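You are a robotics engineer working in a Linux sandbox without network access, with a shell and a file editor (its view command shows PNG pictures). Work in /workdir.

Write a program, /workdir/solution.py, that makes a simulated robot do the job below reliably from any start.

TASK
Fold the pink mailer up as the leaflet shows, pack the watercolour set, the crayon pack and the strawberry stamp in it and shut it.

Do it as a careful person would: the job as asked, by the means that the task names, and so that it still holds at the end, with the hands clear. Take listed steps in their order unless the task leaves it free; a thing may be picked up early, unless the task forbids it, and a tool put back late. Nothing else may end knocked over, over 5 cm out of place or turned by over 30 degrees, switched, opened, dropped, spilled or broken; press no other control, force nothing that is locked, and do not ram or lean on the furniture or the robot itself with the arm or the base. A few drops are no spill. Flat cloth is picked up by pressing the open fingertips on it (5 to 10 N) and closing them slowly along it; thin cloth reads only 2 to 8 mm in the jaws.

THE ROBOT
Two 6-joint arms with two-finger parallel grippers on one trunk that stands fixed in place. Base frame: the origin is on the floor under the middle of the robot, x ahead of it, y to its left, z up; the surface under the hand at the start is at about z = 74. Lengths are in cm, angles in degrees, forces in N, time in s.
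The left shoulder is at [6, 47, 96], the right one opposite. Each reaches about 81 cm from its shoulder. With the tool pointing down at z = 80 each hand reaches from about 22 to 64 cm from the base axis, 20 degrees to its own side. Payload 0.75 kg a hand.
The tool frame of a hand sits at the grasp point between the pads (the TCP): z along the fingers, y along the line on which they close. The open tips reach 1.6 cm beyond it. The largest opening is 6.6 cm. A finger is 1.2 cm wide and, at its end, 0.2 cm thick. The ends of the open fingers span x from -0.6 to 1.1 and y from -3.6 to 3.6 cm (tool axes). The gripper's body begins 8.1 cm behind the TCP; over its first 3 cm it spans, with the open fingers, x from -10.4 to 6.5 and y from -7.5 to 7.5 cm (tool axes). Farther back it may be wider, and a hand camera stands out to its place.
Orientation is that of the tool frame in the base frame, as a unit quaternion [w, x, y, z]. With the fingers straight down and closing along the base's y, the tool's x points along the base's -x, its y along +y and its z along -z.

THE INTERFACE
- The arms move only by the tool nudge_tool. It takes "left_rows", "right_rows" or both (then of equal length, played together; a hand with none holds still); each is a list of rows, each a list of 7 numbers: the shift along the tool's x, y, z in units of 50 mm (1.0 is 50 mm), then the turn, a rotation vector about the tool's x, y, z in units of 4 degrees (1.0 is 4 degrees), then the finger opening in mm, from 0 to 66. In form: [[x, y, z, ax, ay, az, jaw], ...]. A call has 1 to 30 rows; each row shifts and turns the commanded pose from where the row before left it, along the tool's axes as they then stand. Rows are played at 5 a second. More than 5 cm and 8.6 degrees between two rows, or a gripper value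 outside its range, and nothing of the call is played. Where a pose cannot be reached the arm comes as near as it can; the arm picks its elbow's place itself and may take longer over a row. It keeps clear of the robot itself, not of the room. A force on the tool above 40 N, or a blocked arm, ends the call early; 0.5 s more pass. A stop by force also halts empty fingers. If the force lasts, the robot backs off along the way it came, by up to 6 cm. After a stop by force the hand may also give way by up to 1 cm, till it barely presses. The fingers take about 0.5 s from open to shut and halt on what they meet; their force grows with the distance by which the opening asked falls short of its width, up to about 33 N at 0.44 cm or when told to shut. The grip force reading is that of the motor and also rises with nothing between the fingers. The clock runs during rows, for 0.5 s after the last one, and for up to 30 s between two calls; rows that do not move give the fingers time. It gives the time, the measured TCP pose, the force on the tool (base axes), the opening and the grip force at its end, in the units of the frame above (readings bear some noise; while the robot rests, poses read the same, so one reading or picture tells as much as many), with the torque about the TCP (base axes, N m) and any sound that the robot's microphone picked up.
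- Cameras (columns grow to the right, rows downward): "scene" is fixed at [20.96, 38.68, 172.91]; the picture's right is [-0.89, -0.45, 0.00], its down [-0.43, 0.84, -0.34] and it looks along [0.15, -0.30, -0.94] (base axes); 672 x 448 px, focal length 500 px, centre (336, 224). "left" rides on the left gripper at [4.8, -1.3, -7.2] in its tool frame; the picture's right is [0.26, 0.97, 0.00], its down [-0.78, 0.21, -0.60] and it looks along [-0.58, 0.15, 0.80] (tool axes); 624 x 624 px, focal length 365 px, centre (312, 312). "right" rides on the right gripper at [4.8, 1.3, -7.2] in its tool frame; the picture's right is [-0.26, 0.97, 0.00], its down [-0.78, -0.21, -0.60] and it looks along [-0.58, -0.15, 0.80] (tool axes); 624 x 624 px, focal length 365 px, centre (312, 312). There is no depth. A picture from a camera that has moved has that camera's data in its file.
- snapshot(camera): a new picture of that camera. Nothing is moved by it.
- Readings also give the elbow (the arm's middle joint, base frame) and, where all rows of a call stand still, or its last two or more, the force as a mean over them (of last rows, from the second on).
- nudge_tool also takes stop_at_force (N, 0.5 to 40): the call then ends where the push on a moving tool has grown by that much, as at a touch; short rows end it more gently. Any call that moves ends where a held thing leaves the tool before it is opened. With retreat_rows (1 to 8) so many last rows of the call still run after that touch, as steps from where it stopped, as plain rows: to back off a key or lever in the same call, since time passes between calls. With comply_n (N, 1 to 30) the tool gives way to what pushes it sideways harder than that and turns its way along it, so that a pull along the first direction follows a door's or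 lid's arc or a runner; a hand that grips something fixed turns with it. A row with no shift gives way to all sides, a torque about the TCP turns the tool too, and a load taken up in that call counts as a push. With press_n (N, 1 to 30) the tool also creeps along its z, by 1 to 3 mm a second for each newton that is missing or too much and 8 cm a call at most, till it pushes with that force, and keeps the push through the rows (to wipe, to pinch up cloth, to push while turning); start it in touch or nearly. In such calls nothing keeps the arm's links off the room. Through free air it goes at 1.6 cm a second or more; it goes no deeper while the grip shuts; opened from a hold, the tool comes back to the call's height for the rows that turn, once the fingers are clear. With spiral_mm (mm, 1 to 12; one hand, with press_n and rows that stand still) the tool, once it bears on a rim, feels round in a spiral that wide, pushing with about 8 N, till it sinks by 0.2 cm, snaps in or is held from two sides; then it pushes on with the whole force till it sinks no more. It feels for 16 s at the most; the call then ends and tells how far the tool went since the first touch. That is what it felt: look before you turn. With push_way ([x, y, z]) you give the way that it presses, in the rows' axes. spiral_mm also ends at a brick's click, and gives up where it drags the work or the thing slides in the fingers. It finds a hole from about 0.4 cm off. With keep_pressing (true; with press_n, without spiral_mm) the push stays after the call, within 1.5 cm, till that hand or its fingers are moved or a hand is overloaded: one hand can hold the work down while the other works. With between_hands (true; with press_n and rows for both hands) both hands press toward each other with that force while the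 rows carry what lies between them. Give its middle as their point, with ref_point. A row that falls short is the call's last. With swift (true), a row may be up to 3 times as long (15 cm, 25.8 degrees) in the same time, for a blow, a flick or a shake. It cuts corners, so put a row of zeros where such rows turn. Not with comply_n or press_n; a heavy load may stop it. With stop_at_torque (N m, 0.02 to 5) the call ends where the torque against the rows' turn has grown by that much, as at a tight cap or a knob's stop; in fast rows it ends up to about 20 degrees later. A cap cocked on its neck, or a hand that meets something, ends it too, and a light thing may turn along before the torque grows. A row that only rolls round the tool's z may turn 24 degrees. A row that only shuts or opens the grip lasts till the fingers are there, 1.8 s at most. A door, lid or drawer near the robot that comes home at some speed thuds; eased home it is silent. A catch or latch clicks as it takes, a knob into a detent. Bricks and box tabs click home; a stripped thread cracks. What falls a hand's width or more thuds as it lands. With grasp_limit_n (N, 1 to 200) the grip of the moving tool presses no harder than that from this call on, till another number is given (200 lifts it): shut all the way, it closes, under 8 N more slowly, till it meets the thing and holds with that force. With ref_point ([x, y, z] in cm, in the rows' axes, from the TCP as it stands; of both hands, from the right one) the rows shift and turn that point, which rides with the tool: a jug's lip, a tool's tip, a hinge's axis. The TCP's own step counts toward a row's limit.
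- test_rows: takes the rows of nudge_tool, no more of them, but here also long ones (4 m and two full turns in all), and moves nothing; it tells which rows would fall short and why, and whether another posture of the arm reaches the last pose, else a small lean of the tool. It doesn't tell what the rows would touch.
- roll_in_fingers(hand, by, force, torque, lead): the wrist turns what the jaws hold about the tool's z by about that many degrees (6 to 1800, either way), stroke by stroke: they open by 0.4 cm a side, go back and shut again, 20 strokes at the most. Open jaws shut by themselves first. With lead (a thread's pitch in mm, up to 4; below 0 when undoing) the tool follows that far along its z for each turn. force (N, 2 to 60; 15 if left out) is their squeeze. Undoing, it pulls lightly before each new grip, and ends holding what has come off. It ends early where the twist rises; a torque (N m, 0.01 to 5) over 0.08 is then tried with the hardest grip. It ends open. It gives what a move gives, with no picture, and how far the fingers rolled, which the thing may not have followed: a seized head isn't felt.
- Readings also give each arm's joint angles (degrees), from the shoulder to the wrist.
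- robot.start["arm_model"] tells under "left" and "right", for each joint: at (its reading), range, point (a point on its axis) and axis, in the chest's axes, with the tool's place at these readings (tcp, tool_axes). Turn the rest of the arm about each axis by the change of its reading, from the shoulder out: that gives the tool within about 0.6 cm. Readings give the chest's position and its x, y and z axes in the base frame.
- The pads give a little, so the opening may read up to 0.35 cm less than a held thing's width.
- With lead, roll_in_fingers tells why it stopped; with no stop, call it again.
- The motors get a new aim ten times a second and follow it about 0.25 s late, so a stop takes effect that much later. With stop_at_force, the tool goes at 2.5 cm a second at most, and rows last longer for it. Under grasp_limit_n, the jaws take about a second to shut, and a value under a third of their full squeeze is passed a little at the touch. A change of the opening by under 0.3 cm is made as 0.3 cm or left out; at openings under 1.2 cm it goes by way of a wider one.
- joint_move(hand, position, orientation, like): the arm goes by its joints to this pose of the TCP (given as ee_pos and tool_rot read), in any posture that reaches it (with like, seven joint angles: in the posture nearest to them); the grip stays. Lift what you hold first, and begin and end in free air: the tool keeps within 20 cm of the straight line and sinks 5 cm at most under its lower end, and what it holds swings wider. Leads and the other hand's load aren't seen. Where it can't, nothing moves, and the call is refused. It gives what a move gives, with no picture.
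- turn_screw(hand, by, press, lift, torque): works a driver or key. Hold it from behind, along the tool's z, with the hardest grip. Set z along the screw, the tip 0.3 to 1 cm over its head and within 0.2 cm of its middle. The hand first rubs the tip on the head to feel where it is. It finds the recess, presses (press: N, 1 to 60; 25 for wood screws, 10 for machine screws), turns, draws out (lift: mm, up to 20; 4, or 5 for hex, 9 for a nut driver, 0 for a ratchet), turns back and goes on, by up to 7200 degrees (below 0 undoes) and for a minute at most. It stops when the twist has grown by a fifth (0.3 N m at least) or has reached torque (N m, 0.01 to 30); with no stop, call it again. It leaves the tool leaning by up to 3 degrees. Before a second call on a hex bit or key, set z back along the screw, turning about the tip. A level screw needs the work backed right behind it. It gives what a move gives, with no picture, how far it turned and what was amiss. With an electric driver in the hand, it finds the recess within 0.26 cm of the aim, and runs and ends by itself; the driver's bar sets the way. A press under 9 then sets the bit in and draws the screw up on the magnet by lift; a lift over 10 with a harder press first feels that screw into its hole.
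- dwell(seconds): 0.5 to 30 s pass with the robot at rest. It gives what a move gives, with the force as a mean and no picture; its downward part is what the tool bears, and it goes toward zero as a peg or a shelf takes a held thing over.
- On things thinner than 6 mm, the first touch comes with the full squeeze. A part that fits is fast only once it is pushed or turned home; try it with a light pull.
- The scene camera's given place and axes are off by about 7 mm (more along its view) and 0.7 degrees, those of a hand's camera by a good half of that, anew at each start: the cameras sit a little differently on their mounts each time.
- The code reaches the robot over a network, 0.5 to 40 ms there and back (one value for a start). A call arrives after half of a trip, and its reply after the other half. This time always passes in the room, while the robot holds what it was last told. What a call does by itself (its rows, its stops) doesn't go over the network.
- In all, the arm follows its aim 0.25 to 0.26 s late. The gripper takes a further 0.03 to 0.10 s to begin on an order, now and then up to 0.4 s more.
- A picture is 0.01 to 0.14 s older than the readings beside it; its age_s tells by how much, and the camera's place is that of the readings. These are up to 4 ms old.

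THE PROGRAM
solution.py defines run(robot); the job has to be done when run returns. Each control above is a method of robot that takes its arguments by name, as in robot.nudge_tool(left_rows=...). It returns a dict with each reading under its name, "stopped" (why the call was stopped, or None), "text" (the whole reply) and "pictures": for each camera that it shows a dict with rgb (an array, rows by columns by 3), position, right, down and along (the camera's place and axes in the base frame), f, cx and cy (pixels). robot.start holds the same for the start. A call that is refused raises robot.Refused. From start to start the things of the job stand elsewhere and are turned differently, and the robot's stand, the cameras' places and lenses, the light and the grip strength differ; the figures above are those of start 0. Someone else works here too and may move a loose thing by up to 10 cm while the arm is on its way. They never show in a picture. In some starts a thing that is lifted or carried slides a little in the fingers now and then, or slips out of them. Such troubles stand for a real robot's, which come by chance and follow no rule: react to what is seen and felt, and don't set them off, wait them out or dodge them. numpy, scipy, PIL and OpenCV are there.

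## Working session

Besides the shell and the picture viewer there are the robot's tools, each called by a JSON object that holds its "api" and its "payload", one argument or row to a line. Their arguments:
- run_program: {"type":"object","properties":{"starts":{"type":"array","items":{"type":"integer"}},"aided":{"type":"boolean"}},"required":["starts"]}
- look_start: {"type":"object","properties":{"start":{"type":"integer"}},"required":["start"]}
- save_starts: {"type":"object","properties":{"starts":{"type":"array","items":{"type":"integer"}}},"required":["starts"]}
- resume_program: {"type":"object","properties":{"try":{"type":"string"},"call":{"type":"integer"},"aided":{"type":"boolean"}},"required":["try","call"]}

Start 0 reads:
time_s: 0.0
left_ee_pos: [32.99, 12.73, 103.15]
left_tool_rot: [-0.004, 0.001, 1.0, 0.004]
left_force: [1.2, -0.3, 0.1]
left_moment: [0.0, -0.01, 0.0]
left_grip_width: 6.61
left_finger_force: 0.1
left_joint angles: [51.7, 15.7, 0.0, 74.6, 0.1, 90.4, 51.6]
left_elbow: [14.58, 36.11, 123.3]
right_ee_pos: [37.53, -18.42, 101.34]
right_tool_rot: [-0.004, -0.002, 1.0, -0.004]
right_force: [0.2, 0.8, -0.2]
right_moment: [-0.04, 0.03, 0.02]
right_grip_width: 6.61
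right_finger_force: 0.1
right_joint angles: [42.2, 13.7, 0.0, 80.9, 0.0, 86.1, 42.0]
right_elbow: [15.5, -38.3, 123.7]
chest position: [-0.0, 0.0, 96.0]
chest axes: [[1.0, -0.0004, 0.0], [0.0004, 1.0, 0.0], [0.0, 0.0, 1.0]]
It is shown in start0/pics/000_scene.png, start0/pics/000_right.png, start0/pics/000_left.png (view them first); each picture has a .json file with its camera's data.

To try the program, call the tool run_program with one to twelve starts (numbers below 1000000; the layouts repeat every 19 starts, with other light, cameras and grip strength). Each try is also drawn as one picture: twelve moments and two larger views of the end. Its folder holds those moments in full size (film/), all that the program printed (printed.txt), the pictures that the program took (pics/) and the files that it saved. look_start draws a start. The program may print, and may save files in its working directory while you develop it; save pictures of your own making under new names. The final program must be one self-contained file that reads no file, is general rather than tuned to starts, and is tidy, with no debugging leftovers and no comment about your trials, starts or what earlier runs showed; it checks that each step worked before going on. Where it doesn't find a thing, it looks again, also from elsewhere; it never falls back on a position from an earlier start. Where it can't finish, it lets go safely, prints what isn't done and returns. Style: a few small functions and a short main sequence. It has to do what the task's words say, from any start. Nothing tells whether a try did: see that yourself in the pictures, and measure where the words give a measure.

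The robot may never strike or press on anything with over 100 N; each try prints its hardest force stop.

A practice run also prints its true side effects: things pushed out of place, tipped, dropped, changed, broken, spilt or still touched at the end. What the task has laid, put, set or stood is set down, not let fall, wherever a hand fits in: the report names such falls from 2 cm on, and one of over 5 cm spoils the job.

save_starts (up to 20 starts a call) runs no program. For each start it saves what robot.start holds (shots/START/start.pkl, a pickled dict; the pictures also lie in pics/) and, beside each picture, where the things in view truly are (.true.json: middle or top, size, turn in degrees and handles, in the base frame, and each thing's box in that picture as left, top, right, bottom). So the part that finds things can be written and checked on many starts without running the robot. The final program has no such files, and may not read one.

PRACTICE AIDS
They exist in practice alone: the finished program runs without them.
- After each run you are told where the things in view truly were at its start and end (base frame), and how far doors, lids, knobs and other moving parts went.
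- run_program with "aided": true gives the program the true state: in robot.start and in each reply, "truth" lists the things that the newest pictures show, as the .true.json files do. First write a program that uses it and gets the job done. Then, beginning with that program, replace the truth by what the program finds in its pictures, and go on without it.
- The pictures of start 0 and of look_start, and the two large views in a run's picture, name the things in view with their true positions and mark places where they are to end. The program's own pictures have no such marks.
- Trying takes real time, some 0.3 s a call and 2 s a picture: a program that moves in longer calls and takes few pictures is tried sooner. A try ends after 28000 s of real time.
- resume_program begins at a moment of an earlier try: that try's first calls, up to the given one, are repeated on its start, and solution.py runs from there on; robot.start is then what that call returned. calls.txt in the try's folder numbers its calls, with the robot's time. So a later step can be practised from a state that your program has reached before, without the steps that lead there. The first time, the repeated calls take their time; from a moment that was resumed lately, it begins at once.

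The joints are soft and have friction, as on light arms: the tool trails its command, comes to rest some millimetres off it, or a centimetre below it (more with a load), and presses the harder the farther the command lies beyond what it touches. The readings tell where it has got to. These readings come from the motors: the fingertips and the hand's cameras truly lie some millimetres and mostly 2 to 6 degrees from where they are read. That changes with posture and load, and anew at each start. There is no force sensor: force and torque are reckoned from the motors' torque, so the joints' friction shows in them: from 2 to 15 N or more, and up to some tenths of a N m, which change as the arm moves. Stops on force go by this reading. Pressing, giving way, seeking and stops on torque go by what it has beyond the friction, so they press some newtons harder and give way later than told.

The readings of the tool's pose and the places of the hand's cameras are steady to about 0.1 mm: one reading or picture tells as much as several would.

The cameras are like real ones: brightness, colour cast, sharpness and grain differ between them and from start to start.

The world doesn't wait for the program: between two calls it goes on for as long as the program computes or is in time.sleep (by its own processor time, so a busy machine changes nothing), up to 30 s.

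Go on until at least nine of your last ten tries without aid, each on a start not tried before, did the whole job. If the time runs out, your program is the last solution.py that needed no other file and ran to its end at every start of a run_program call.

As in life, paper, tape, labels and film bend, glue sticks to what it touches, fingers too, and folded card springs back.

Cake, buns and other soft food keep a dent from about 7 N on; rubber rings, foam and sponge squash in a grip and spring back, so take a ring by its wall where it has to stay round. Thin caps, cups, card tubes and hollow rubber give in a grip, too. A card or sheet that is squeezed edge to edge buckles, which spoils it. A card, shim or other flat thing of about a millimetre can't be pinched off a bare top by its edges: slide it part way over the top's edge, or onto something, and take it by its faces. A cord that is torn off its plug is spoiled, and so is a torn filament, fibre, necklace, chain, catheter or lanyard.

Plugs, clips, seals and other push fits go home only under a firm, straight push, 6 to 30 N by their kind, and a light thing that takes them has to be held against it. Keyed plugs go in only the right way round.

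```bash
cd /workdir; ls -laR . | head -50; cat start0/pics/*.json; nproc; free -g; python3 --version
```

```text
.:
total 16
drwxr-xr-x  4 agent agent 4096 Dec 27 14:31 .
drwxr-xr-x 22 root  root  4096 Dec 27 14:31 ..
drwxr-xr-x  2 agent agent 4096 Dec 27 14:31 pics
drwxr-xr-x  3 agent agent 4096 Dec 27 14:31 start0

./pics:
total 8
drwxr-xr-x 2 agent agent 4096 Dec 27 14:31 .
drwxr-xr-x 4 agent agent 4096 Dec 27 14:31 ..

./start0:
total 12
drwxr-xr-x 3 agent agent 4096 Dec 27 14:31 .
drwxr-xr-x 4 agent agent 4096 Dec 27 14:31 ..
drwxr-xr-x 2 agent agent 4096 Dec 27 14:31 pics

./start0/pics:
total 1436
drwxr-xr-x 2 agent agent   4096 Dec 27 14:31 .
drwxr-xr-x 3 agent agent   4096 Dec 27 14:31 ..
-rw-r--r-- 1 agent agent    195 Jan  1  1970 000_left.json
-rw-r--r-- 1 agent agent 535870 Jan  1  1970 000_left.png
-rw-r--r-- 1 agent agent    198 Jan  1  1970 000_right.json
-rw-r--r-- 1 agent agent 415335 Jan  1  1970 000_right.png
-rw-r--r-- 1 agent agent    196 Jan  1  1970 000_scene.json
-rw-r--r-- 1 agent agent 494572 Jan  1  1970 000_scene.png
{"position": [28.23, 11.38, 110.35], "right": [-0.2554, 0.9668, 0.0093], "down": [0.7797, 0.2003, 0.5932], "along": [0.5717, 0.1587, -0.805], "f": 364.7, "cx": 312.0, "cy": 312.0, "age_s": 0.039}{"position": [32.65, -17.03, 108.72], "right": [0.2521, 0.9677, -0.0098], "down": [0.7805, -0.1974, 0.5932], "along": [0.5721, -0.1572, -0.805], "f": 364.7, "cx": 312.0, "cy": 312.0, "age_s": 0.042}{"position": [20.96, 38.68, 172.91], "right": [-0.8913, -0.4535, 0.0], "down": [-0.4266, 0.8385, -0.3389], "along": [0.1537, -0.302, -0.9408], "f": 500.1, "cx": 336.0, "cy": 224.0, "age_s": 0.098}2
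               total        used        free      shared  buff/cache   available
Mem:               3           0           3           0           0           3
Swap:              0           0           0
Python 3.13.15
```

View /workdir/start0/pics/000_scene.png

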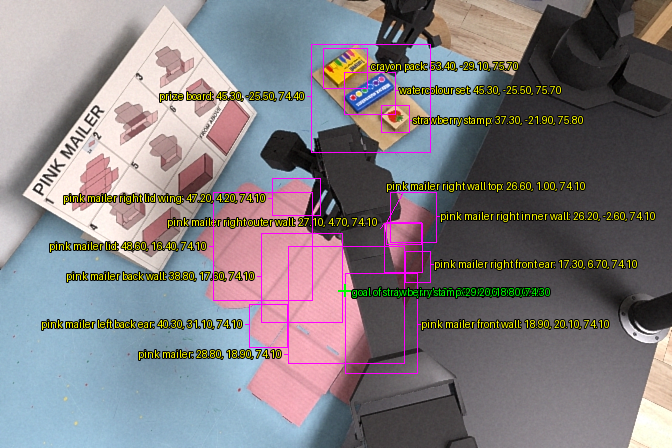

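View /workdir/start0/pics/000_left.png

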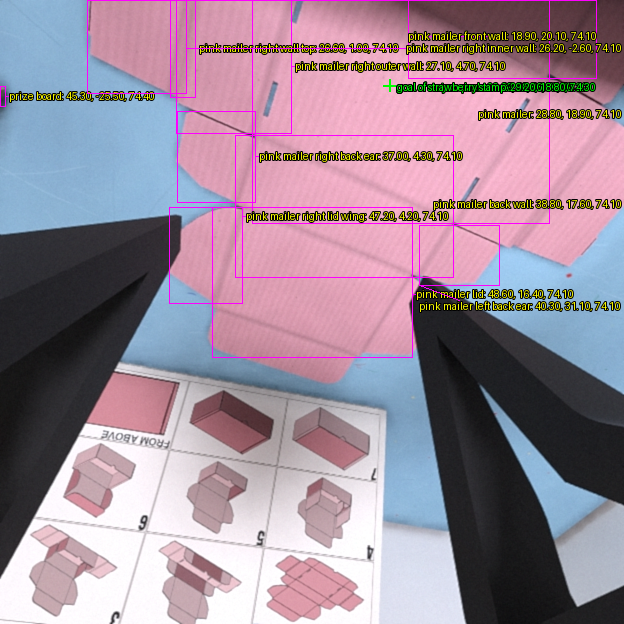

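View /workdir/start0/pics/000_right.png

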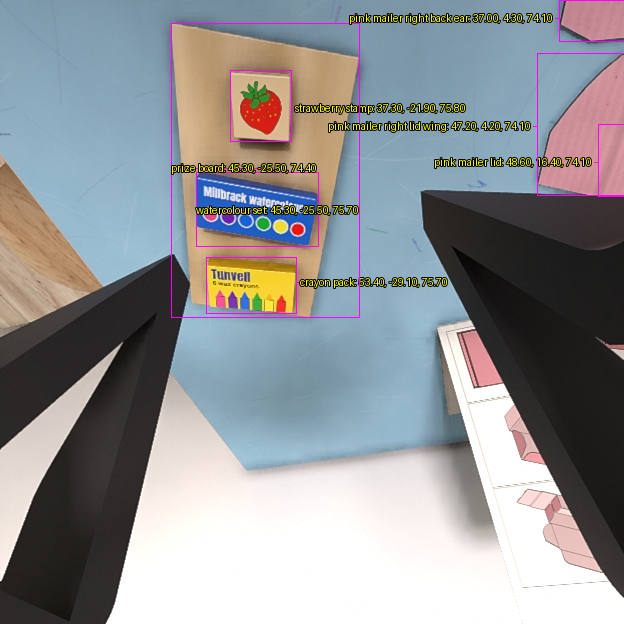

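{"api": "save_starts", "payload": {
  "starts": [0,1,2,3,4,5,6,7,8,9,10,11,12,13,14,15,16,17,18]
}}

```text
shots/0: start.pkl, pics/000_scene.true.json, pics/000_right.true.json, pics/000_left.true.json
shots/1: start.pkl, pics/000_scene.true.json, pics/000_right.true.json, pics/000_left.true.json
shots/2: start.pkl, pics/000_scene.true.json, pics/000_right.true.json, pics/000_left.true.json
shots/3: start.pkl, pics/000_scene.true.json, pics/000_right.true.json, pics/000_left.true.json
shots/4: start.pkl, pics/000_scene.true.json, pics/000_right.true.json, pics/000_left.true.json
shots/5: start.pkl, pics/000_scene.true.json, pics/000_right.true.json, pics/000_left.true.json
shots/6: start.pkl, pics/000_scene.true.json, pics/000_right.true.json, pics/000_left.true.json
shots/7: start.pkl, pics/000_scene.true.json, pics/000_right.true.json, pics/000_left.true.json
shots/8: start.pkl, pics/000_scene.true.json, pics/000_right.true.json, pics/000_left.true.json
shots/9: start.pkl, pics/000_scene.true.json, pics/000_right.true.json, pics/000_left.true.json
shots/10: start.pkl, pics/000_scene.true.json, pics/000_right.true.json, pics/000_left.true.json
shots/11: start.pkl, pics/000_scene.true.json, pics/000_right.true.json, pics/000_left.true.json
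shots/12: start.pkl, pics/000_scene.true.json, pics/000_right.true.json, pics/000_left.true.json
shots/13: start.pkl, pics/000_scene.true.json, pics/000_right.true.json, pics/000_left.true.json
shots/14: start.pkl, pics/000_scene.true.json, pics/000_right.true.json, pics/000_left.true.json
shots/15: start.pkl, pics/000_scene.true.json, pics/000_right.true.json, pics/000_left.true.json
shots/16: start.pkl, pics/000_scene.true.json, pics/000_right.true.json, pics/000_left.true.json
shots/17: start.pkl, pics/000_scene.true.json, pics/000_right.true.json, pics/000_left.true.json
shots/18: start.pkl, pics/000_scene.true.json, pics/000_right.true.json, pics/000_left.true.json
```

```bash
cd /workdir; ls -R shots/0; cat shots/0/pics/000_scene.true.json; echo; python3 -c "
import pickle
s=pickle.load(open('shots/0/start.pkl','rb'))
for k,v in s.items():
    if k=='pictures':
        for c,p in v.items(): print(c,{a:(b if a!='rgb' else b.shape) for a,b in p.items()})
    else: print(k,':',v)
"
```

```text
shots/0:
pics
start.pkl

shots/0/pics:
000_left.json
000_left.png
000_left.true.json
000_right.json
000_right.png
000_right.true.json
000_scene.json
000_scene.png
000_scene.true.json
{"time_s": 0.0, "things": [{"name": "pink mailer", "centre": [28.8, 18.9, 74.1], "size": [21.6, 13.3, 0.3], "yaw": -97.0, "tilt": 0, "foot_top_z": [74.0, 74.3], "box": [288, 246, 404, 363]}, {"name": "watercolour set", "centre": [45.3, -25.5, 75.7], "size": [11.0, 5.0, 1.6], "yaw": 64.0, "tilt": 0, "foot_top_z": [74.9, 76.5], "box": [344, 72, 395, 114]}, {"name": "pink mailer inside", "top": [29.2, 18.8, 74.3], "size": [17.2, 10.6], "yaw": -97.0}, {"name": "crayon pack", "centre": [53.4, -29.1, 75.7], "size": [9.2, 5.4, 1.7], "yaw": 69.0, "tilt": 0, "foot_top_z": [74.9, 76.6], "box": [323, 48, 367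, 88]}, {"name": "strawberry stamp", "centre": [37.3, -21.9, 75.8], "size": [4.5, 4.5, 1.8], "yaw": 71.0, "tilt": 0, "foot_top_z": [74.9, 76.7], "box": [381, 105, 409, 132]}, {"name": "prize board", "centre": [45.3, -25.5, 74.4], "size": [14.0, 26.0, 0.9], "yaw": 66.0, "tilt": 0, "foot_top_z": [74.0, 74.9], "box": [311, 44, 430, 152]}, {"name": "pink mailer back wall", "centre": [38.8, 17.6, 74.1], "moves": "turns", "axis": [-0.12, -0.99, 0.0], "pivot": [35.4, 18.1, 74.1], "now": -0.0, "shut_open": [90.0, 0.0], "box": [261, 233, 342, 322]}, {"name": "pink mailer right back ear", "centre": [37.0, 4.3, 74.1], "handles": [[36.3, 1.9, 74.1]], "moves": "turns", "axis": [-0.99, 0.12, 0.0], "pivot": [37.6, 7.2, 74.1], "now": 0.0, "shut_open": [90.0, 0.0]}, {"name": "pink mailer right outer wall", "centre": [27.1, 4.7, 74.1], "moves": "turns", "axis": [-0.99, 0.12, 0.0], "pivot": [27.5, 8.1, 74.1], "now": 0.0, "shut_open": [90.0, 0.0], "box": [384, 223, 422, 272]}, {"name": "pink mailer right wall top", "centre": [26.6, 1.0, 74.1], "moves": "turns", "axis": [-0.99, 0.12, 0.0], "pivot": [26.7, 1.4, 74.1], "now": 0.0, "shut_open": [90.0, 0.0], "box": [386, 222, 421, 244]}, {"name": "pink mailer front wall", "centre": [18.9, 20.1, 74.1], "moves": "turns", "axis": [0.12, 0.99, 0.0], "pivot": [22.2, 19.7, 74.1], "now": 0.0, "shut_open": [90.0, 0.0], "box": [345, 273, 417, 373]}, {"name": "pink mailer lid", "centre": [48.6, 16.4, 74.1], "moves": "turns", "axis": [-0.12, -0.99, 0.0], "pivot": [42.2, 17.2, 74.1], "now": 0.0, "shut_open": [90.0, 0.0], "box": [213, 192, 312, 300]}, {"name": "pink mailer right front ear", "centre": [17.3, 6.7, 74.1], "handles": [[17.4, 4.2, 74.1]], "moves": "turns", "axis": [-0.99, 0.12, 0.0], "pivot": [17.5, 9.7, 74.1], "now": -0.0, "shut_open": [90.0, 0.0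], "box": [405, 251, 430, 282]}, {"name": "pink mailer right inner wall", "centre": [26.2, -2.6, 74.1], "handles": [[25.8, -5.2, 74.1]], "moves": "turns", "axis": [-0.99, 0.12, 0.0], "pivot": [26.6, 0.7, 74.1], "now": 0.0, "shut_open": [90.0, 0.0], "box": [390, 192, 436, 242]}, {"name": "pink mailer right lid wing", "centre": [47.2, 4.2, 74.1], "handles": [[48.3, 1.6, 74.1]], "moves": "turns", "axis": [-0.99, 0.12, 0.0], "pivot": [47.3, 6.8, 74.1], "now": 0.0, "shut_open": [90.0, 0.0], "box": [272, 178, 320, 215]}, {"name": "pink mailer left back ear", "centre": [40.3, 31.1, 74.1], "handles": [[40.2, 33.5, 74.1]], "moves": "turns", "axis": [0.99, -0.12, 0.0], "pivot": [40.2, 28.0, 74.1], "now": 0.0, "shut_open": [90.0, 0.0], "box": [249, 304, 287, 347]}]}
stopped : None
text : time_s: 0.0
left_ee_pos: [32.99, 12.73, 103.15]
left_tool_rot: [-0.004, 0.001, 1.0, 0.004]
left_force: [1.2, -0.3, 0.1]
left_moment: [0.0, -0.01, 0.0]
left_grip_width: 6.61
left_finger_force: 0.1
left_joint angles: [51.7, 15.7, 0.0, 74.6, 0.1, 90.4, 51.6]
left_elbow: [14.58, 36.11, 123.3]
right_ee_pos: [37.53, -18.42, 101.34]
right_tool_rot: [-0.004, -0.002, 1.0, -0.004]
right_force: [0.2, 0.8, -0.2]
right_moment: [-0.04, 0.03, 0.02]
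right_grip_width: 6.61
right_finger_force: 0.1
right_joint angles: [42.2, 13.7, 0.0, 80.9, 0.0, 86.1, 42.0]
right_elbow: [15.5, -38.3, 123.7]
chest position: [-0.0, 0.0, 96.0]
chest axes: [[1.0, -0.0004, 0.0], [0.0004, 1.0, 0.0], [0.0, 0.0, 1.0]]
time_s : 0.0
left_ee_pos : [32.99, 12.73, 103.15]
left_tool_rot : [-0.004, 0.001, 1.0, 0.004]
left_force : [1.2, -0.3, 0.1]
left_moment : [0.0, -0.01, 0.0]
left_grip_width : 6.61
left_finger_force : 0.1
left_joint angles : [51.7, 15.7, 0.0, 74.6, 0.1, 90.4, 51.6]
left_elbow : [14.58, 36.11, 123.3]
right_ee_pos : [37.53, -18.42, 101.34]
right_tool_rot : [-0.004, -0.002, 1.0, -0.004]
right_force : [0.2, 0.8, -0.2]
right_moment : [-0.04, 0.03, 0.02]
right_grip_width : 6.61
right_finger_force : 0.1
right_joint angles : [42.2, 13.7, 0.0, 80.9, 0.0, 86.1, 42.0]
right_elbow : [15.5, -38.3, 123.7]
chest position : [-0.0, 0.0, 96.0]
chest axes : [[1.0, -0.0004, 0.0], [0.0004, 1.0, 0.0], [0.0, 0.0, 1.0]]
scene {'position': array([ 20.96,  38.68, 172.91]), 'right': array([-0.8913, -0.4535,  0.    ]), 'down': array([-0.4266,  0.8385, -0.3389]), 'along': array([ 0.1537, -0.302 , -0.9408]), 'f': 500.1, 'cx': 336.0, 'cy': 224.0, 'age_s': 0.098, 'rgb': (448, 672, 3)}
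right {'position': array([ 32.65, -17.03, 108.72]), 'right': array([ 0.2521,  0.9677, -0.0098]), 'down': array([ 0.7805, -0.1974,  0.5932]), 'along': array([ 0.5721, -0.1572, -0.805 ]), 'f': 364.7, 'cx': 312.0, 'cy': 312.0, 'age_s': 0.042, 'rgb': (624, 624, 3)}
left {'position': array([ 28.23,  11.38, 110.35]), 'right': array([-0.2554,  0.9668,  0.0093]), 'down': array([0.7797, 0.2003, 0.5932]), 'along': array([ 0.5717,  0.1587, -0.805 ]), 'f': 364.7, 'cx': 312.0, 'cy': 312.0, 'age_s': 0.039, 'rgb': (624, 624, 3)}
arm_model : {'left': {'at': [51.72, 15.68, 0.0, 74.62, 0.11, 90.38, 51.59], 'range': [[-175.0, 175.0], [-104.0, 70.0], [0.0, 0.0], [2.0, 178.0], [-175.0, 175.0], [-105.0, 126.0], [-175.0, 175.0]], 'point': [[6.0, 47.0, -4.81], [6.0, 47.0, 0.0], [6.0, 47.0, 0.0], [14.58, 36.13, 27.27], [26.97, 20.44, 27.17], [33.16, 12.59, 27.12], [33.07, 12.67, 16.64]], 'axis': [[0.0, 0.0, -1.0], [0.785, 0.6195, 0.0], [0.0, 0.0, 0.0], [0.785, 0.6195, 0.0], [-0.6195, 0.7849, 0.0052], [0.785, 0.6196, -0.002], [0.0089, -0.0081, 0.9999]], 'slides': [False, False, False, False, False, False, False], 'tcp': [32.99, 12.75, 7.14], 'tool_axes': [[-1.0, 0.0014, 0.0081], [0.0014, 1.0, 0.008], [-0.0081, 0.0081, -0.9999]]}, 'right': {'at': [42.19, 13.7, 0.0, 80.91, 0.02, 86.09, 41.96], 'range': [[-175.0, 175.0], [-104.0, 70.0], [0.0, 0.0], [2.0, 178.0], [-175.0, 175.0], [-105.0, 126.0], [-175.0, 175.0]], 'point': [[6.0, -47.0, -4.8], [6.0, -47.0, 0.0], [6.0, -47.0, 0.0], [15.55, -38.34, 27.74], [30.32, -24.95, 26.13], [37.71, -18.26, 25.32], [37.61, -18.34, 14.85]], 'axis': [[0.0, 0.0, 1.0], [-0.6716, 0.7409, 0.0], [0.0, 0.0, 0.0], [-0.6716, 0.7409, 0.0], [0.7385, 0.6694, -0.0805], [-0.6716, 0.7409, 0.0003], [-0.0094, -0.0081, -0.9999]], 'slides': [False, False, False, False, False, False,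 False], 'tcp': [37.53, -18.42, 5.35], 'tool_axes': [[-1.0, -0.0032, 0.0086], [-0.0032, 1.0, -0.008], [-0.0086, -0.0081, -0.9999]]}}
```

```bash
cd /workdir; python3 -c "
from PIL import Image
ims=[Image.open(f'shots/{i}/pics/000_scene.png') for i in range(19)]
for k in range(0,19,6):
    W=Image.new('RGB',(672*3,448*2))
    for j,im in enumerate(ims[k:k+6]): W.paste(im,((j%3)*672,(j//3)*448))
    W.save(f'/tmp/m{k}.png')
"; pip list 2>/dev/null
```

```text
(no output)
```

View /tmp/m0.png

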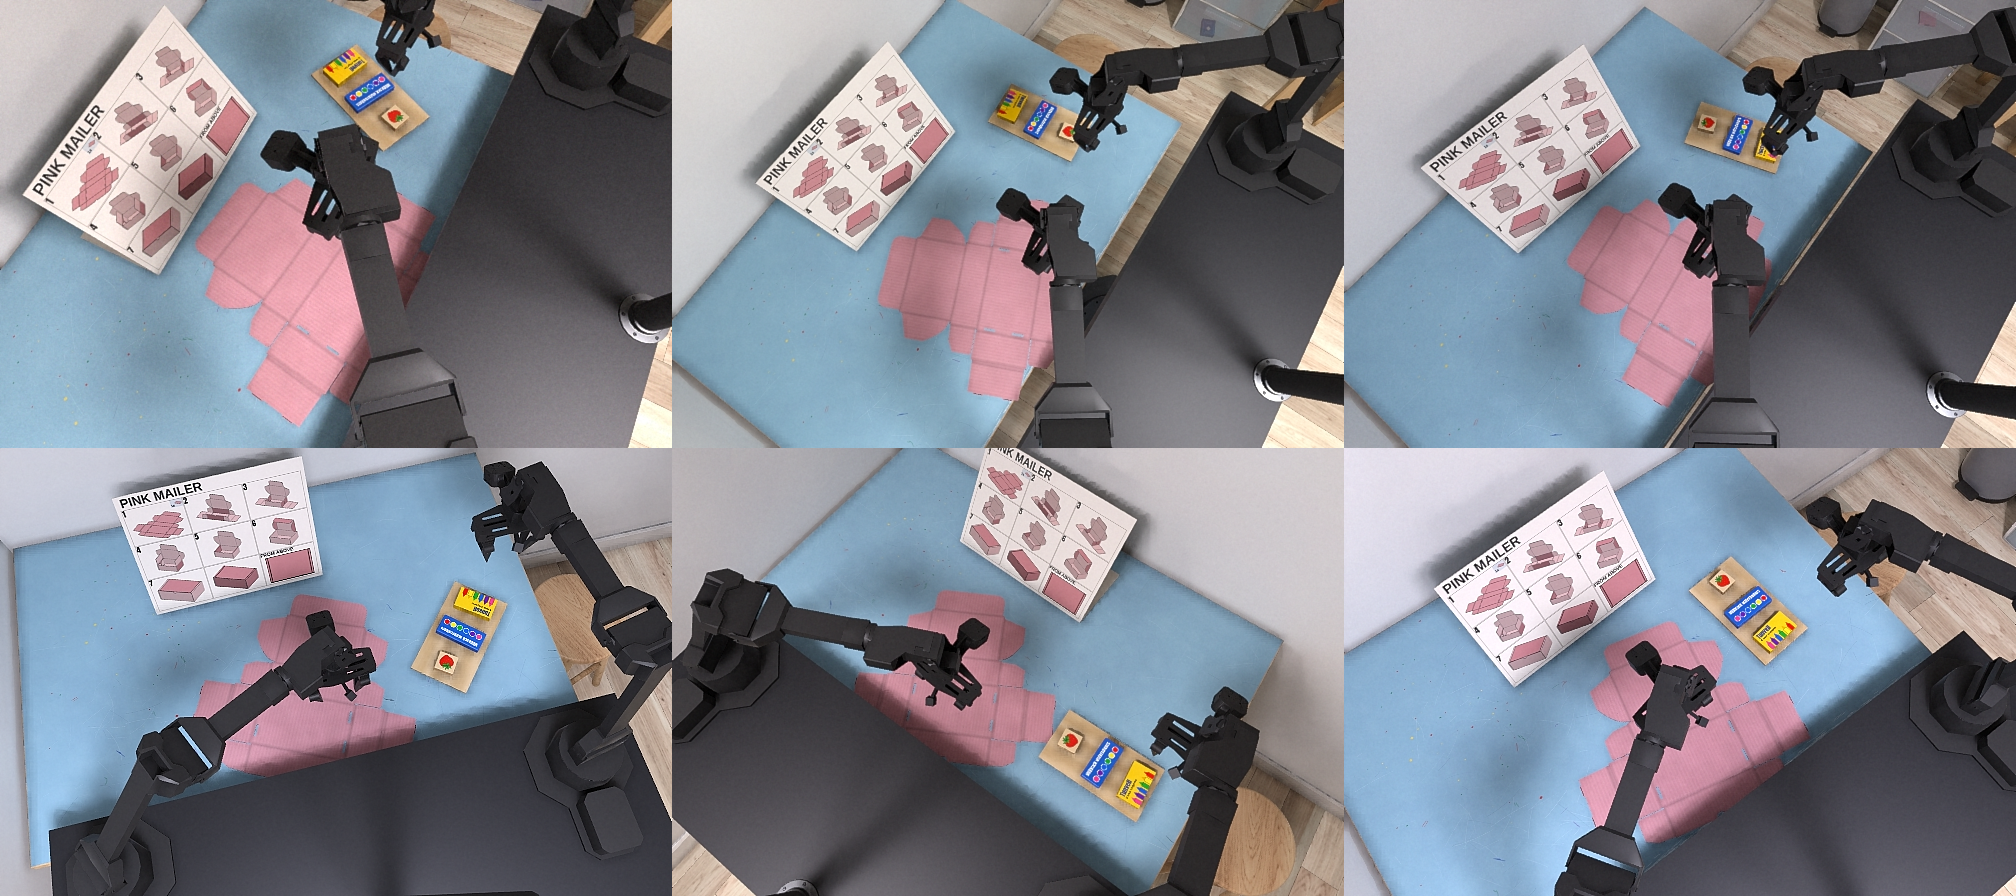

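View /tmp/m6.png

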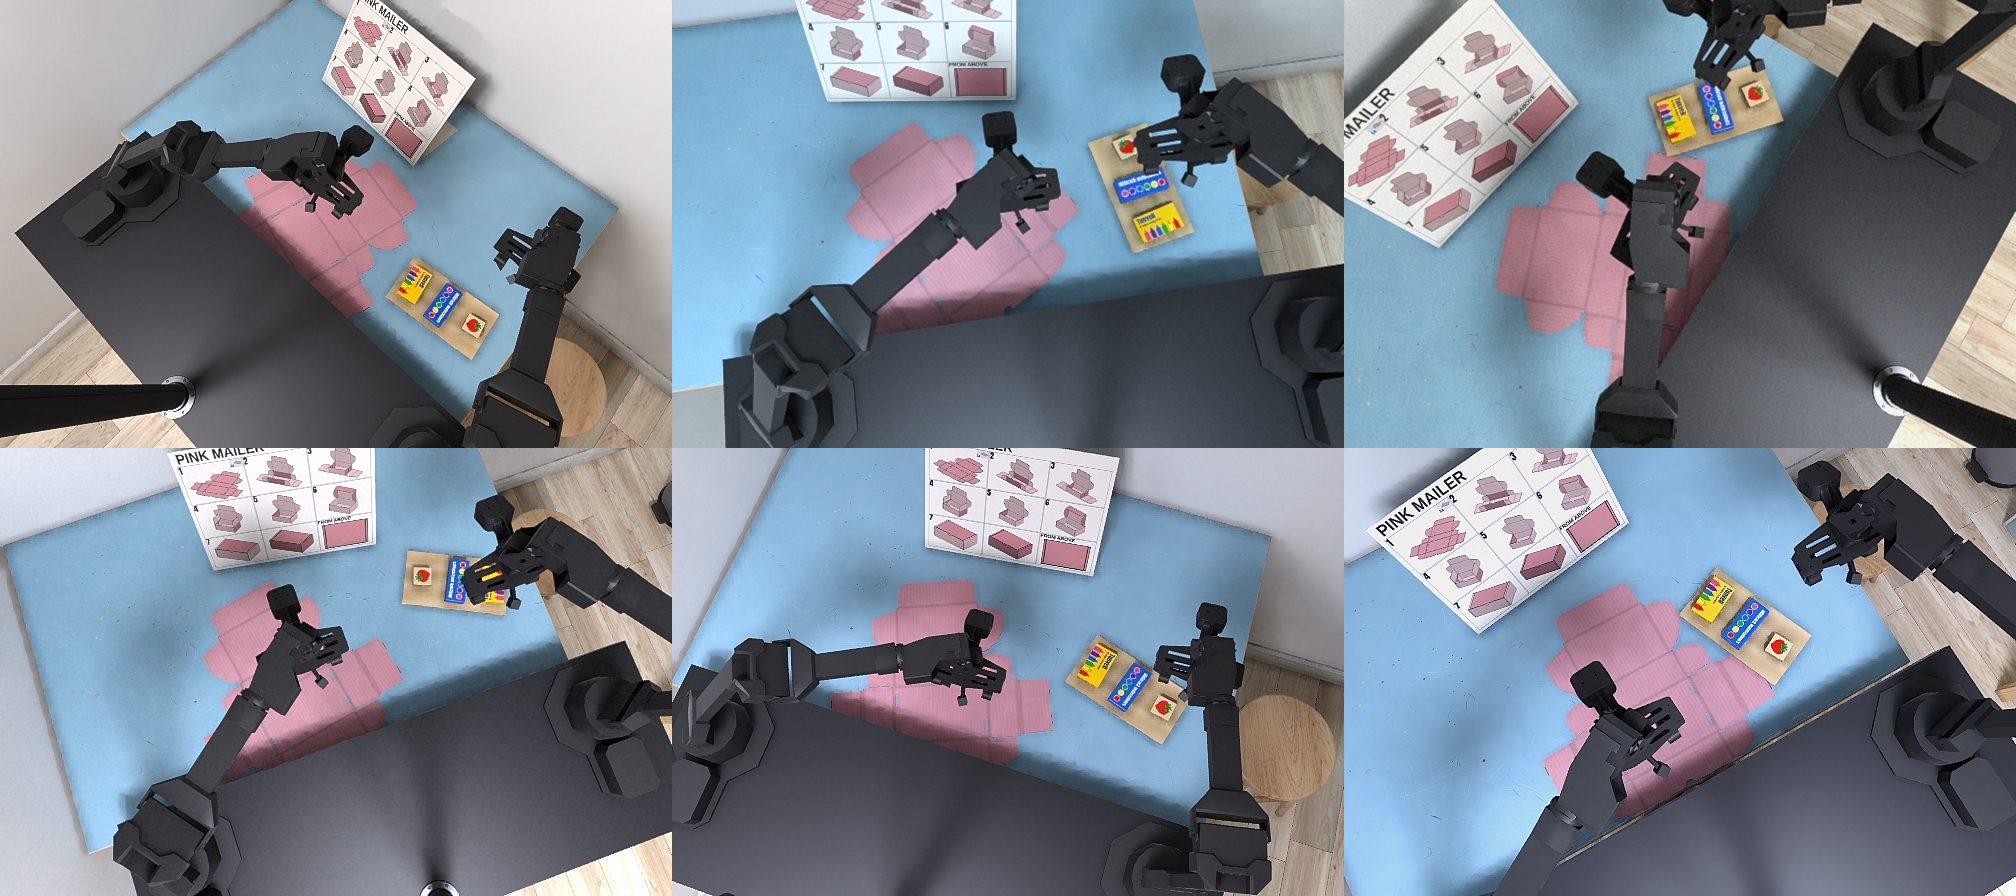

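```bash
cd /workdir; python3 -c "
import json,pickle
for i in range(19):
    T={}
    for c in ['scene','left','right']:
        for t in json.load(open(f'shots/{i}/pics/000_{c}.true.json'))['things']: T[t['name']]=t
    s=pickle.load(open(f'shots/{i}/start.pkl','rb'))
    print(i, 'L',s['left_ee_pos'],'R',s['right_ee_pos'], s['chest position'])
    for n in ['pink mailer','pink mailer inside','watercolour set','crayon pack','strawberry stamp','prize board']:
        t=T.get(n)
        if t: print('    ',n,t.get('centre',t.get('top')),t['size'],t['yaw'])
    print('    others',[n for n in T if not n.startswith('pink') and n not in ['watercolour set','crayon pack','strawberry stamp','prize board']])
"
```

```text
0 L [32.99, 12.73, 103.15] R [37.53, -18.42, 101.34] [-0.0, 0.0, 96.0]
     pink mailer [28.8, 18.9, 74.1] [21.6, 13.3, 0.3] -97.0
     pink mailer inside [29.2, 18.8, 74.3] [17.2, 10.6] -97.0
     watercolour set [45.3, -25.5, 75.7] [11.0, 5.0, 1.6] 64.0
     crayon pack [53.4, -29.1, 75.7] [9.2, 5.4, 1.7] 69.0
     strawberry stamp [37.3, -21.9, 75.8] [4.5, 4.5, 1.8] 71.0
     prize board [45.3, -25.5, 74.4] [14.0, 26.0, 0.9] 66.0
    others []
1 L [35.0, 5.41, 98.47] R [39.96, -20.78, 98.08] [-0.0, -0.01, 96.0]
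     pink mailer [37.8, 14.6, 74.1] [21.6, 13.3, 0.3] -66.0
     pink mailer inside [38.2, 14.8, 74.3] [17.2, 10.6] -66.0
     watercolour set [57.0, -29.6, 75.7] [11.0, 5.0, 1.6] 93.0
     crayon pack [65.7, -28.8, 75.7] [9.2, 5.4, 1.7] 98.0
     strawberry stamp [48.2, -30.4, 75.8] [4.5, 4.5, 1.8] 100.0
     prize board [57.0, -29.6, 74.4] [14.0, 26.0, 0.9] 95.0
    others []
2 L [34.08, 9.78, 99.51] R [37.17, -19.07, 97.8] [-0.01, -0.0, 95.99]
     pink mailer [32.1, 14.5, 74.1] [21.6, 13.3, 0.3] -81.0
     pink mailer inside [32.5, 14.5, 74.3] [17.2, 10.6] -81.0
     watercolour set [49.9, -26.8, 75.7] [11.0, 5.0, 1.6] -75.0
     crayon pack [41.5, -29.5, 75.7] [9.2, 5.4, 1.7] -70.0
     strawberry stamp [58.3, -24.2, 75.8] [4.5, 4.5, 1.8] -68.0
     prize board [49.9, -26.8, 74.4] [14.0, 26.0, 0.9] -73.0
    others []
3 L [28.85, -2.05, 94.53] R [44.93, -39.09, 105.91] [0.01, 0.0, 95.99]
     pink mailer [30.0, 6.0, 74.1] [21.6, 13.3, 0.3] -115.0
     pink mailer inside [30.4, 5.8, 74.3] [17.2, 10.6] -115.0
     watercolour set [42.3, -35.2, 75.7] [11.0, 5.0, 1.6] 47.0
     crayon pack [48.9, -41.0, 75.7] [9.2, 5.4, 1.7] 52.0
     strawberry stamp [35.7, -29.4, 75.8] [4.5, 4.5, 1.8] 54.0
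     prize board [42.3, -35.2, 74.4] [14.0, 26.0, 0.9] 49.0
    others []
4 L [28.92, 0.08, 94.53] R [40.26, -43.44, 99.06] [-0.0, -0.0, 96.0]
     pink mailer [29.6, 2.8, 74.2] [21.6, 13.3, 0.3] -62.0
     pink mailer inside [29.9, 3.0, 74.3] [17.2, 10.6] -62.0
     watercolour set [38.8, -34.3, 75.7] [11.0, 5.0, 1.6] -1.0
     crayon pack [39.0, -43.1, 75.8] [9.2, 5.4, 1.7] 4.0
     strawberry stamp [38.6, -25.5, 75.8] [4.5, 4.5, 1.8] 6.0
     prize board [38.8, -34.3, 74.5] [14.0, 26.0, 0.9] 1.0
    others []
5 L [35.15, 3.96, 98.61] R [36.04, -35.58, 105.26] [-0.01, -0.0, 96.02]
     pink mailer [31.0, 2.2, 74.1] [21.6, 13.3, 0.3] -102.0
     pink mailer inside [31.4, 2.2, 74.3] [17.2, 10.6] -102.0
     watercolour set [52.5, -29.1, 75.7] [11.0, 5.0, 1.6] -86.0
     crayon pack [43.7, -30.0, 75.7] [9.2, 5.4, 1.7] -81.0
     strawberry stamp [61.2, -28.2, 75.8] [4.5, 4.5, 1.8] -79.0
    others []
6 L [29.05, 0.91, 107.36] R [45.84, -37.57, 99.37] [0.01, -0.01, 96.0]
     pink mailer [26.9, 7.5, 74.1] [21.6, 13.3, 0.3] -105.0
     pink mailer inside [27.3, 7.4, 74.3] [17.2, 10.6] -105.0
     watercolour set [37.8, -31.4, 75.7] [11.0, 5.0, 1.6] -177.0
     crayon pack [37.0, -22.7, 75.7] [9.2, 5.4, 1.7] -172.0
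     strawberry stamp [38.7, -40.2, 75.8] [4.5, 4.5, 1.8] -170.0
     prize board [37.8, -31.4, 74.4] [14.0, 26.0, 0.9] -175.0
    others []
7 L [34.97, 5.38, 98.9] R [36.31, -20.73, 104.89] [0.01, 0.01, 96.0]
     pink mailer [30.4, 13.6, 74.1] [21.6, 13.3, 0.3] -61.0
     pink mailer inside [30.7, 13.7, 74.3] [17.2, 10.6] -61.0
     watercolour set [40.6, -24.7, 75.7] [11.0, 5.0, 1.6] -81.0
     crayon pack [31.9, -26.4, 75.7] [9.2, 5.4, 1.7] -76.0
     strawberry stamp [49.2, -23.1, 75.8] [4.5, 4.5, 1.8] -74.0
     prize board [40.6, -24.7, 74.4] [14.0, 26.0, 0.9] -79.0
    others []
8 L [29.02, -0.75, 104.32] R [34.9, -29.39, 100.37] [-0.0, -0.0, 95.99]
     pink mailer [27.8, 5.0, 74.2] [21.6, 13.3, 0.3] -67.0
     pink mailer inside [28.2, 5.1, 74.3] [17.2, 10.6] -67.0
     watercolour set [36.2, -31.0, 75.7] [11.0, 5.0, 1.6] 138.0
     crayon pack [41.8, -24.3, 75.8] [9.2, 5.4, 1.7] 143.0
     strawberry stamp [30.6, -37.8, 75.8] [4.5, 4.5, 1.8] 145.0
     prize board [36.2, -31.0, 74.5] [14.0, 26.0, 0.9] 140.0
    others []
9 L [34.24, 9.05, 101.43] R [35.87, -26.55, 105.28] [0.01, 0.0, 96.0]
     pink mailer [28.3, 14.2, 74.1] [21.6, 13.3, 0.3] -80.0
     pink mailer inside [28.7, 14.3, 74.3] [17.2, 10.6] -80.0
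     watercolour set [45.3, -32.4, 75.7] [11.0, 5.0, 1.6] -29.0
     crayon pack [41.4, -40.2, 75.7] [9.2, 5.4, 1.7] -24.0
     strawberry stamp [49.2, -24.5, 75.8] [4.5, 4.5, 1.8] -22.0
     prize board [45.3, -32.4, 74.4] [14.0, 26.0, 0.9] -27.0
    others []
10 L [28.92, -0.58, 94.58] R [41.52, -40.38, 99.15] [-0.01, 0.0, 96.01]
     pink mailer [26.3, 6.4, 74.1] [21.6, 13.3, 0.3] -68.0
     pink mailer inside [26.7, 6.6, 74.3] [17.2, 10.6] -68.0
     watercolour set [44.9, -32.8, 75.7] [11.0, 5.0, 1.6] 161.0
     crayon pack [47.4, -24.4, 75.7] [9.2, 5.4, 1.7] 166.0
     strawberry stamp [42.4, -41.2, 75.8] [4.5, 4.5, 1.8] 168.0
     prize board [44.9, -32.8, 74.4] [14.0, 26.0, 0.9] 163.0
    others []
11 L [29.0, 1.35, 103.65] R [39.51, -38.19, 103.83] [0.01, -0.01, 96.02]
     pink mailer [32.0, -2.1, 74.2] [21.6, 13.3, 0.3] -90.0
     pink mailer inside [32.4, -2.1, 74.3] [17.2, 10.6] -90.0
     watercolour set [42.5, -29.1, 75.7] [11.0, 5.0, 1.6] 112.0
     crayon pack [50.6, -25.6, 75.8] [9.2, 5.4, 1.7] 117.0
     strawberry stamp [34.5, -32.6, 75.8] [4.5, 4.5, 1.8] 119.0
     prize board [42.5, -29.1, 74.5] [14.0, 26.0, 0.9] 114.0
    others []
12 L [34.49, 7.94, 103.48] R [30.34, -73.76, 98.07] [-0.0, -0.01, 95.99]
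     pink mailer [35.2, 18.0, 74.1] [21.6, 13.3, 0.3] -125.0
     pink mailer inside [35.5, 17.8, 74.3] [17.2, 10.6] -125.0
     watercolour set [51.1, -25.3, 75.7] [11.0, 5.0, 1.6] -76.0
     crayon pack [42.7, -27.7, 75.7] [9.2, 5.4, 1.7] -71.0
     strawberry stamp [59.6, -22.8, 75.8] [4.5, 4.5, 1.8] -69.0
    others []
13 L [35.38, 0.3, 97.1] R [36.07, -43.33, 102.18] [-0.01, 0.0, 96.0]
     pink mailer [28.5, 3.7, 74.1] [21.6, 13.3, 0.3] -68.0
     pink mailer inside [28.8, 3.8, 74.3] [17.2, 10.6] -68.0
     watercolour set [32.0, -33.8, 75.7] [11.0, 5.0, 1.6] -101.0
     crayon pack [23.3, -32.4, 75.7] [9.2, 5.4, 1.7] -96.0
     strawberry stamp [40.7, -35.2, 75.8] [4.5, 4.5, 1.8] -94.0
     prize board [32.0, -33.8, 74.4] [14.0, 26.0, 0.9] -99.0
    others []
14 L [28.91, -1.4, 94.56] R [34.32, -30.8, 100.34] [-0.01, -0.01, 95.98]
     pink mailer [29.1, 3.0, 74.1] [21.6, 13.3, 0.3] -109.0
     pink mailer inside [29.5, 2.9, 74.3] [17.2, 10.6] -109.0
     watercolour set [39.3, -29.3, 75.7] [11.0, 5.0, 1.6] -90.0
     crayon pack [30.5, -29.6, 75.7] [9.2, 5.4, 1.7] -85.0
     strawberry stamp [48.1, -29.0, 75.8] [4.5, 4.5, 1.8] -83.0
     prize board [39.3, -29.3, 74.4] [14.0, 26.0, 0.9] -88.0
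    others []
15 L [35.12, 4.67, 101.35] R [39.09, -35.83, 101.49] [0.0, 0.0, 95.99]
     pink mailer [28.7, 10.1, 74.1] [21.6, 13.3, 0.3] -115.0
     pink mailer inside [29.1, 9.9, 74.3] [17.2, 10.6] -115.0
     watercolour set [43.6, -28.3, 75.7] [11.0, 5.0, 1.6] -104.0
     crayon pack [35.0, -26.5, 75.7] [9.2, 5.4, 1.7] -99.0
     strawberry stamp [52.2, -30.1, 75.8] [4.5, 4.5, 1.8] -97.0
     prize board [43.6, -28.3, 74.4] [14.0, 26.0, 0.9] -102.0
    others []
16 L [28.93, -0.06, 94.56] R [35.32, -35.62, 103.65] [0.01, 0.0, 96.0]
     pink mailer [29.3, 2.2, 74.2] [21.6, 13.3, 0.3] -76.0
     pink mailer inside [29.7, 2.3, 74.3] [17.2, 10.6] -76.0
     watercolour set [35.6, -26.6, 75.7] [11.0, 5.0, 1.6] -94.0
     crayon pack [26.8, -26.2, 75.8] [9.2, 5.4, 1.7] -89.0
     strawberry stamp [44.4, -27.0, 75.8] [4.5, 4.5, 1.8] -87.0
    others []
17 L [28.44, 5.8, 104.91] R [35.14, -22.73, 107.73] [0.01, 0.02, 95.99]
     pink mailer [32.9, 12.6, 74.1] [21.6, 13.3, 0.3] -81.0
     pink mailer inside [33.3, 12.7, 74.3] [17.2, 10.6] -81.0
     watercolour set [39.8, -30.0, 75.7] [11.0, 5.0, 1.6] 59.0
     crayon pack [47.5, -34.3, 75.7] [9.2, 5.4, 1.7] 64.0
     strawberry stamp [32.2, -25.7, 75.8] [4.5, 4.5, 1.8] 66.0
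     prize board [39.8, -30.0, 74.4] [14.0, 26.0, 0.9] 61.0
    others []
18 L [28.24, 6.68, 107.65] R [36.26, -20.75, 99.72] [0.03, 0.01, 96.03]
     pink mailer [37.6, 9.4, 74.1] [21.6, 13.3, 0.3] -54.0
     pink mailer inside [37.9, 9.7, 74.3] [17.2, 10.6] -54.0
     watercolour set [42.2, -26.1, 75.7] [11.0, 5.0, 1.6] -67.0
     crayon pack [34.2, -29.8, 75.7] [9.2, 5.4, 1.7] -62.0
     strawberry stamp [50.2, -22.4, 75.8] [4.5, 4.5, 1.8] -60.0
     prize board [42.2, -26.1, 74.4] [14.0, 26.0, 0.9] -65.0
    others []
```

```bash
cd /workdir; python3 -c "
from PIL import Image
ims=[Image.open(f'shots/{i}/pics/000_left.png').rotate(180) for i in [1,2,7,9,12,17]]
W=Image.new('RGB',(624*3,624*2))
for j,im in enumerate(ims): W.paste(im,((j%3)*624,(j//3)*624))
W.save(f'/tmp/m.png')
"; python3 -c "
import json
T={}
for i in range(19):
    for c in ['scene','left','right']:
        for t in json.load(open(f'/workdir/shots/{i}/pics/000_{c}.true.json'))['things']: T.setdefault(t['name'],(i,t))
for n,v in T.items(): print(v)
"; python3 -c "
import importlib
for m in ['mujoco','matplotlib','scipy','cv2','numba','skimage','torch']:
    try: print(m, importlib.import_module(m).__version__)
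    except Exception as e: print(m,'no')
"; which gcc g++ ffmpeg
```

```text
(0, {'name': 'pink mailer', 'centre': [28.8, 18.9, 74.1], 'size': [21.6, 13.3, 0.3], 'yaw': -97.0, 'tilt': 0, 'foot_top_z': [74.0, 74.3], 'box': [288, 246, 404, 363]})
(0, {'name': 'watercolour set', 'centre': [45.3, -25.5, 75.7], 'size': [11.0, 5.0, 1.6], 'yaw': 64.0, 'tilt': 0, 'foot_top_z': [74.9, 76.5], 'box': [344, 72, 395, 114]})
(0, {'name': 'pink mailer inside', 'top': [29.2, 18.8, 74.3], 'size': [17.2, 10.6], 'yaw': -97.0})
(0, {'name': 'crayon pack', 'centre': [53.4, -29.1, 75.7], 'size': [9.2, 5.4, 1.7], 'yaw': 69.0, 'tilt': 0, 'foot_top_z': [74.9, 76.6], 'box': [323, 48, 367, 88]})
(0, {'name': 'strawberry stamp', 'centre': [37.3, -21.9, 75.8], 'size': [4.5, 4.5, 1.8], 'yaw': 71.0, 'tilt': 0, 'foot_top_z': [74.9, 76.7], 'box': [381, 105, 409, 132]})
(0, {'name': 'prize board', 'centre': [45.3, -25.5, 74.4], 'size': [14.0, 26.0, 0.9], 'yaw': 66.0, 'tilt': 0, 'foot_top_z': [74.0, 74.9], 'box': [311, 44, 430, 152]})
(0, {'name': 'pink mailer back wall', 'centre': [38.8, 17.6, 74.1], 'moves': 'turns', 'axis': [-0.12, -0.99, 0.0], 'pivot': [35.4, 18.1, 74.1], 'now': -0.0, 'shut_open': [90.0, 0.0], 'box': [261, 233, 342, 322]})
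(0, {'name': 'pink mailer right back ear', 'centre': [37.0, 4.3, 74.1], 'handles': [[36.3, 1.9, 74.1]], 'moves': 'turns', 'axis': [-0.99, 0.12, 0.0], 'pivot': [37.6, 7.2, 74.1], 'now': 0.0, 'shut_open': [90.0, 0.0]})
(0, {'name': 'pink mailer right outer wall', 'centre': [27.1, 4.7, 74.1], 'moves': 'turns', 'axis': [-0.99, 0.12, 0.0], 'pivot': [27.5, 8.1, 74.1], 'now': 0.0, 'shut_open': [90.0, 0.0], 'box': [384, 223, 422, 272]})
(0, {'name': 'pink mailer right wall top', 'centre': [26.6, 1.0, 74.1], 'moves': 'turns', 'axis': [-0.99, 0.12, 0.0], 'pivot': [26.7, 1.4, 74.1], 'now': 0.0, 'shut_open': [90.0, 0.0], 'box': [386, 222, 421, 244]})
(0, {'name': 'pink mailer front wall', 'centre': [18.9, 20.1, 74.1], 'moves': 'turns', 'axis': [0.12, 0.99, 0.0], 'pivot': [22.2, 19.7, 74.1], 'now': 0.0, 'shut_open': [90.0, 0.0], 'box': [345, 273, 417, 373]})
(0, {'name': 'pink mailer lid', 'centre': [48.6, 16.4, 74.1], 'moves': 'turns', 'axis': [-0.12, -0.99, 0.0], 'pivot': [42.2, 17.2, 74.1], 'now': 0.0, 'shut_open': [90.0, 0.0], 'box': [213, 192, 312, 300]})
(0, {'name': 'pink mailer right front ear', 'centre': [17.3, 6.7, 74.1], 'handles': [[17.4, 4.2, 74.1]], 'moves': 'turns', 'axis': [-0.99, 0.12, 0.0], 'pivot': [17.5, 9.7, 74.1], 'now': -0.0, 'shut_open': [90.0, 0.0], 'box': [405, 251, 430, 282]})
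(0, {'name': 'pink mailer right inner wall', 'centre': [26.2, -2.6, 74.1], 'handles': [[25.8, -5.2, 74.1]], 'moves': 'turns', 'axis': [-0.99, 0.12, 0.0], 'pivot': [26.6, 0.7, 74.1], 'now': 0.0, 'shut_open': [90.0, 0.0], 'box': [390, 192, 436, 242]})
(0, {'name': 'pink mailer right lid wing', 'centre': [47.2, 4.2, 74.1], 'handles': [[48.3, 1.6, 74.1]], 'moves': 'turns', 'axis': [-0.99, 0.12, 0.0], 'pivot': [47.3, 6.8, 74.1], 'now': 0.0, 'shut_open': [90.0, 0.0], 'box': [272, 178, 320, 215]})
(0, {'name': 'pink mailer left back ear', 'centre': [40.3, 31.1, 74.1], 'handles': [[40.2, 33.5, 74.1]], 'moves': 'turns', 'axis': [0.99, -0.12, 0.0], 'pivot': [40.2, 28.0, 74.1], 'now': 0.0, 'shut_open': [90.0, 0.0], 'box': [249, 304, 287, 347]})
(1, {'name': 'pink mailer left front ear', 'centre': [23.3, 23.0, 74.1], 'handles': [[22.7, 25.4, 74.1]], 'moves': 'turns', 'axis': [0.92, 0.4, 0.0], 'pivot': [24.3, 20.2, 74.1], 'now': -0.0, 'shut_open': [90.0, 0.0], 'box': [356, 339, 382, 369]})
(1, {'name': 'pink mailer left outer wall', 'centre': [32.1, 27.7, 74.1], 'moves': 'turns', 'axis': [0.92, 0.4, 0.0], 'pivot': [33.5, 24.5, 74.1], 'now': 0.0, 'shut_open': [90.0, 0.0], 'box': [299, 331, 358, 370]})
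(1, {'name': 'pink mailer left wall top', 'centre': [30.6, 31.1, 74.1], 'moves': 'turns', 'axis': [0.92, 0.4, 0.0], 'pivot': [30.8, 30.8, 74.1], 'now': 0.0, 'shut_open': [90.0, 0.0], 'box': [300, 359, 352, 372]})
(5, {'name': 'pink mailer left lid wing', 'centre': [53.2, 10.0, 74.1], 'handles': [[55.1, 12.1, 74.1]], 'moves': 'turns', 'axis': [0.98, -0.21, 0.0], 'pivot': [52.4, 7.5, 74.1], 'now': 0.0, 'shut_open': [90.0, 0.0], 'box': [246, 227, 286, 274]})
(5, {'name': 'pink mailer left inner wall', 'centre': [35.6, 23.4, 74.1], 'handles': [[36.2, 25.9, 74.1]], 'moves': 'turns', 'axis': [0.98, -0.21, 0.0], 'pivot': [34.9, 20.1, 74.1], 'now': 0.0, 'shut_open': [90.0, 0.0], 'box': [235, 318, 273, 379]})
mujoco 3.10.0
matplotlib no
scipy 1.16.1
cv2 4.12.0
numba no
skimage no
torch nowhich: no gcc in (/usr/local/sbin:/usr/local/bin:/usr/sbin:/usr/bin:/sbin:/bin)
which: no g++ in (/usr/local/sbin:/usr/local/bin:/usr/sbin:/usr/bin:/sbin:/bin)
which: no ffmpeg in (/usr/local/sbin:/usr/local/bin:/usr/sbin:/usr/bin:/sbin:/bin)
```

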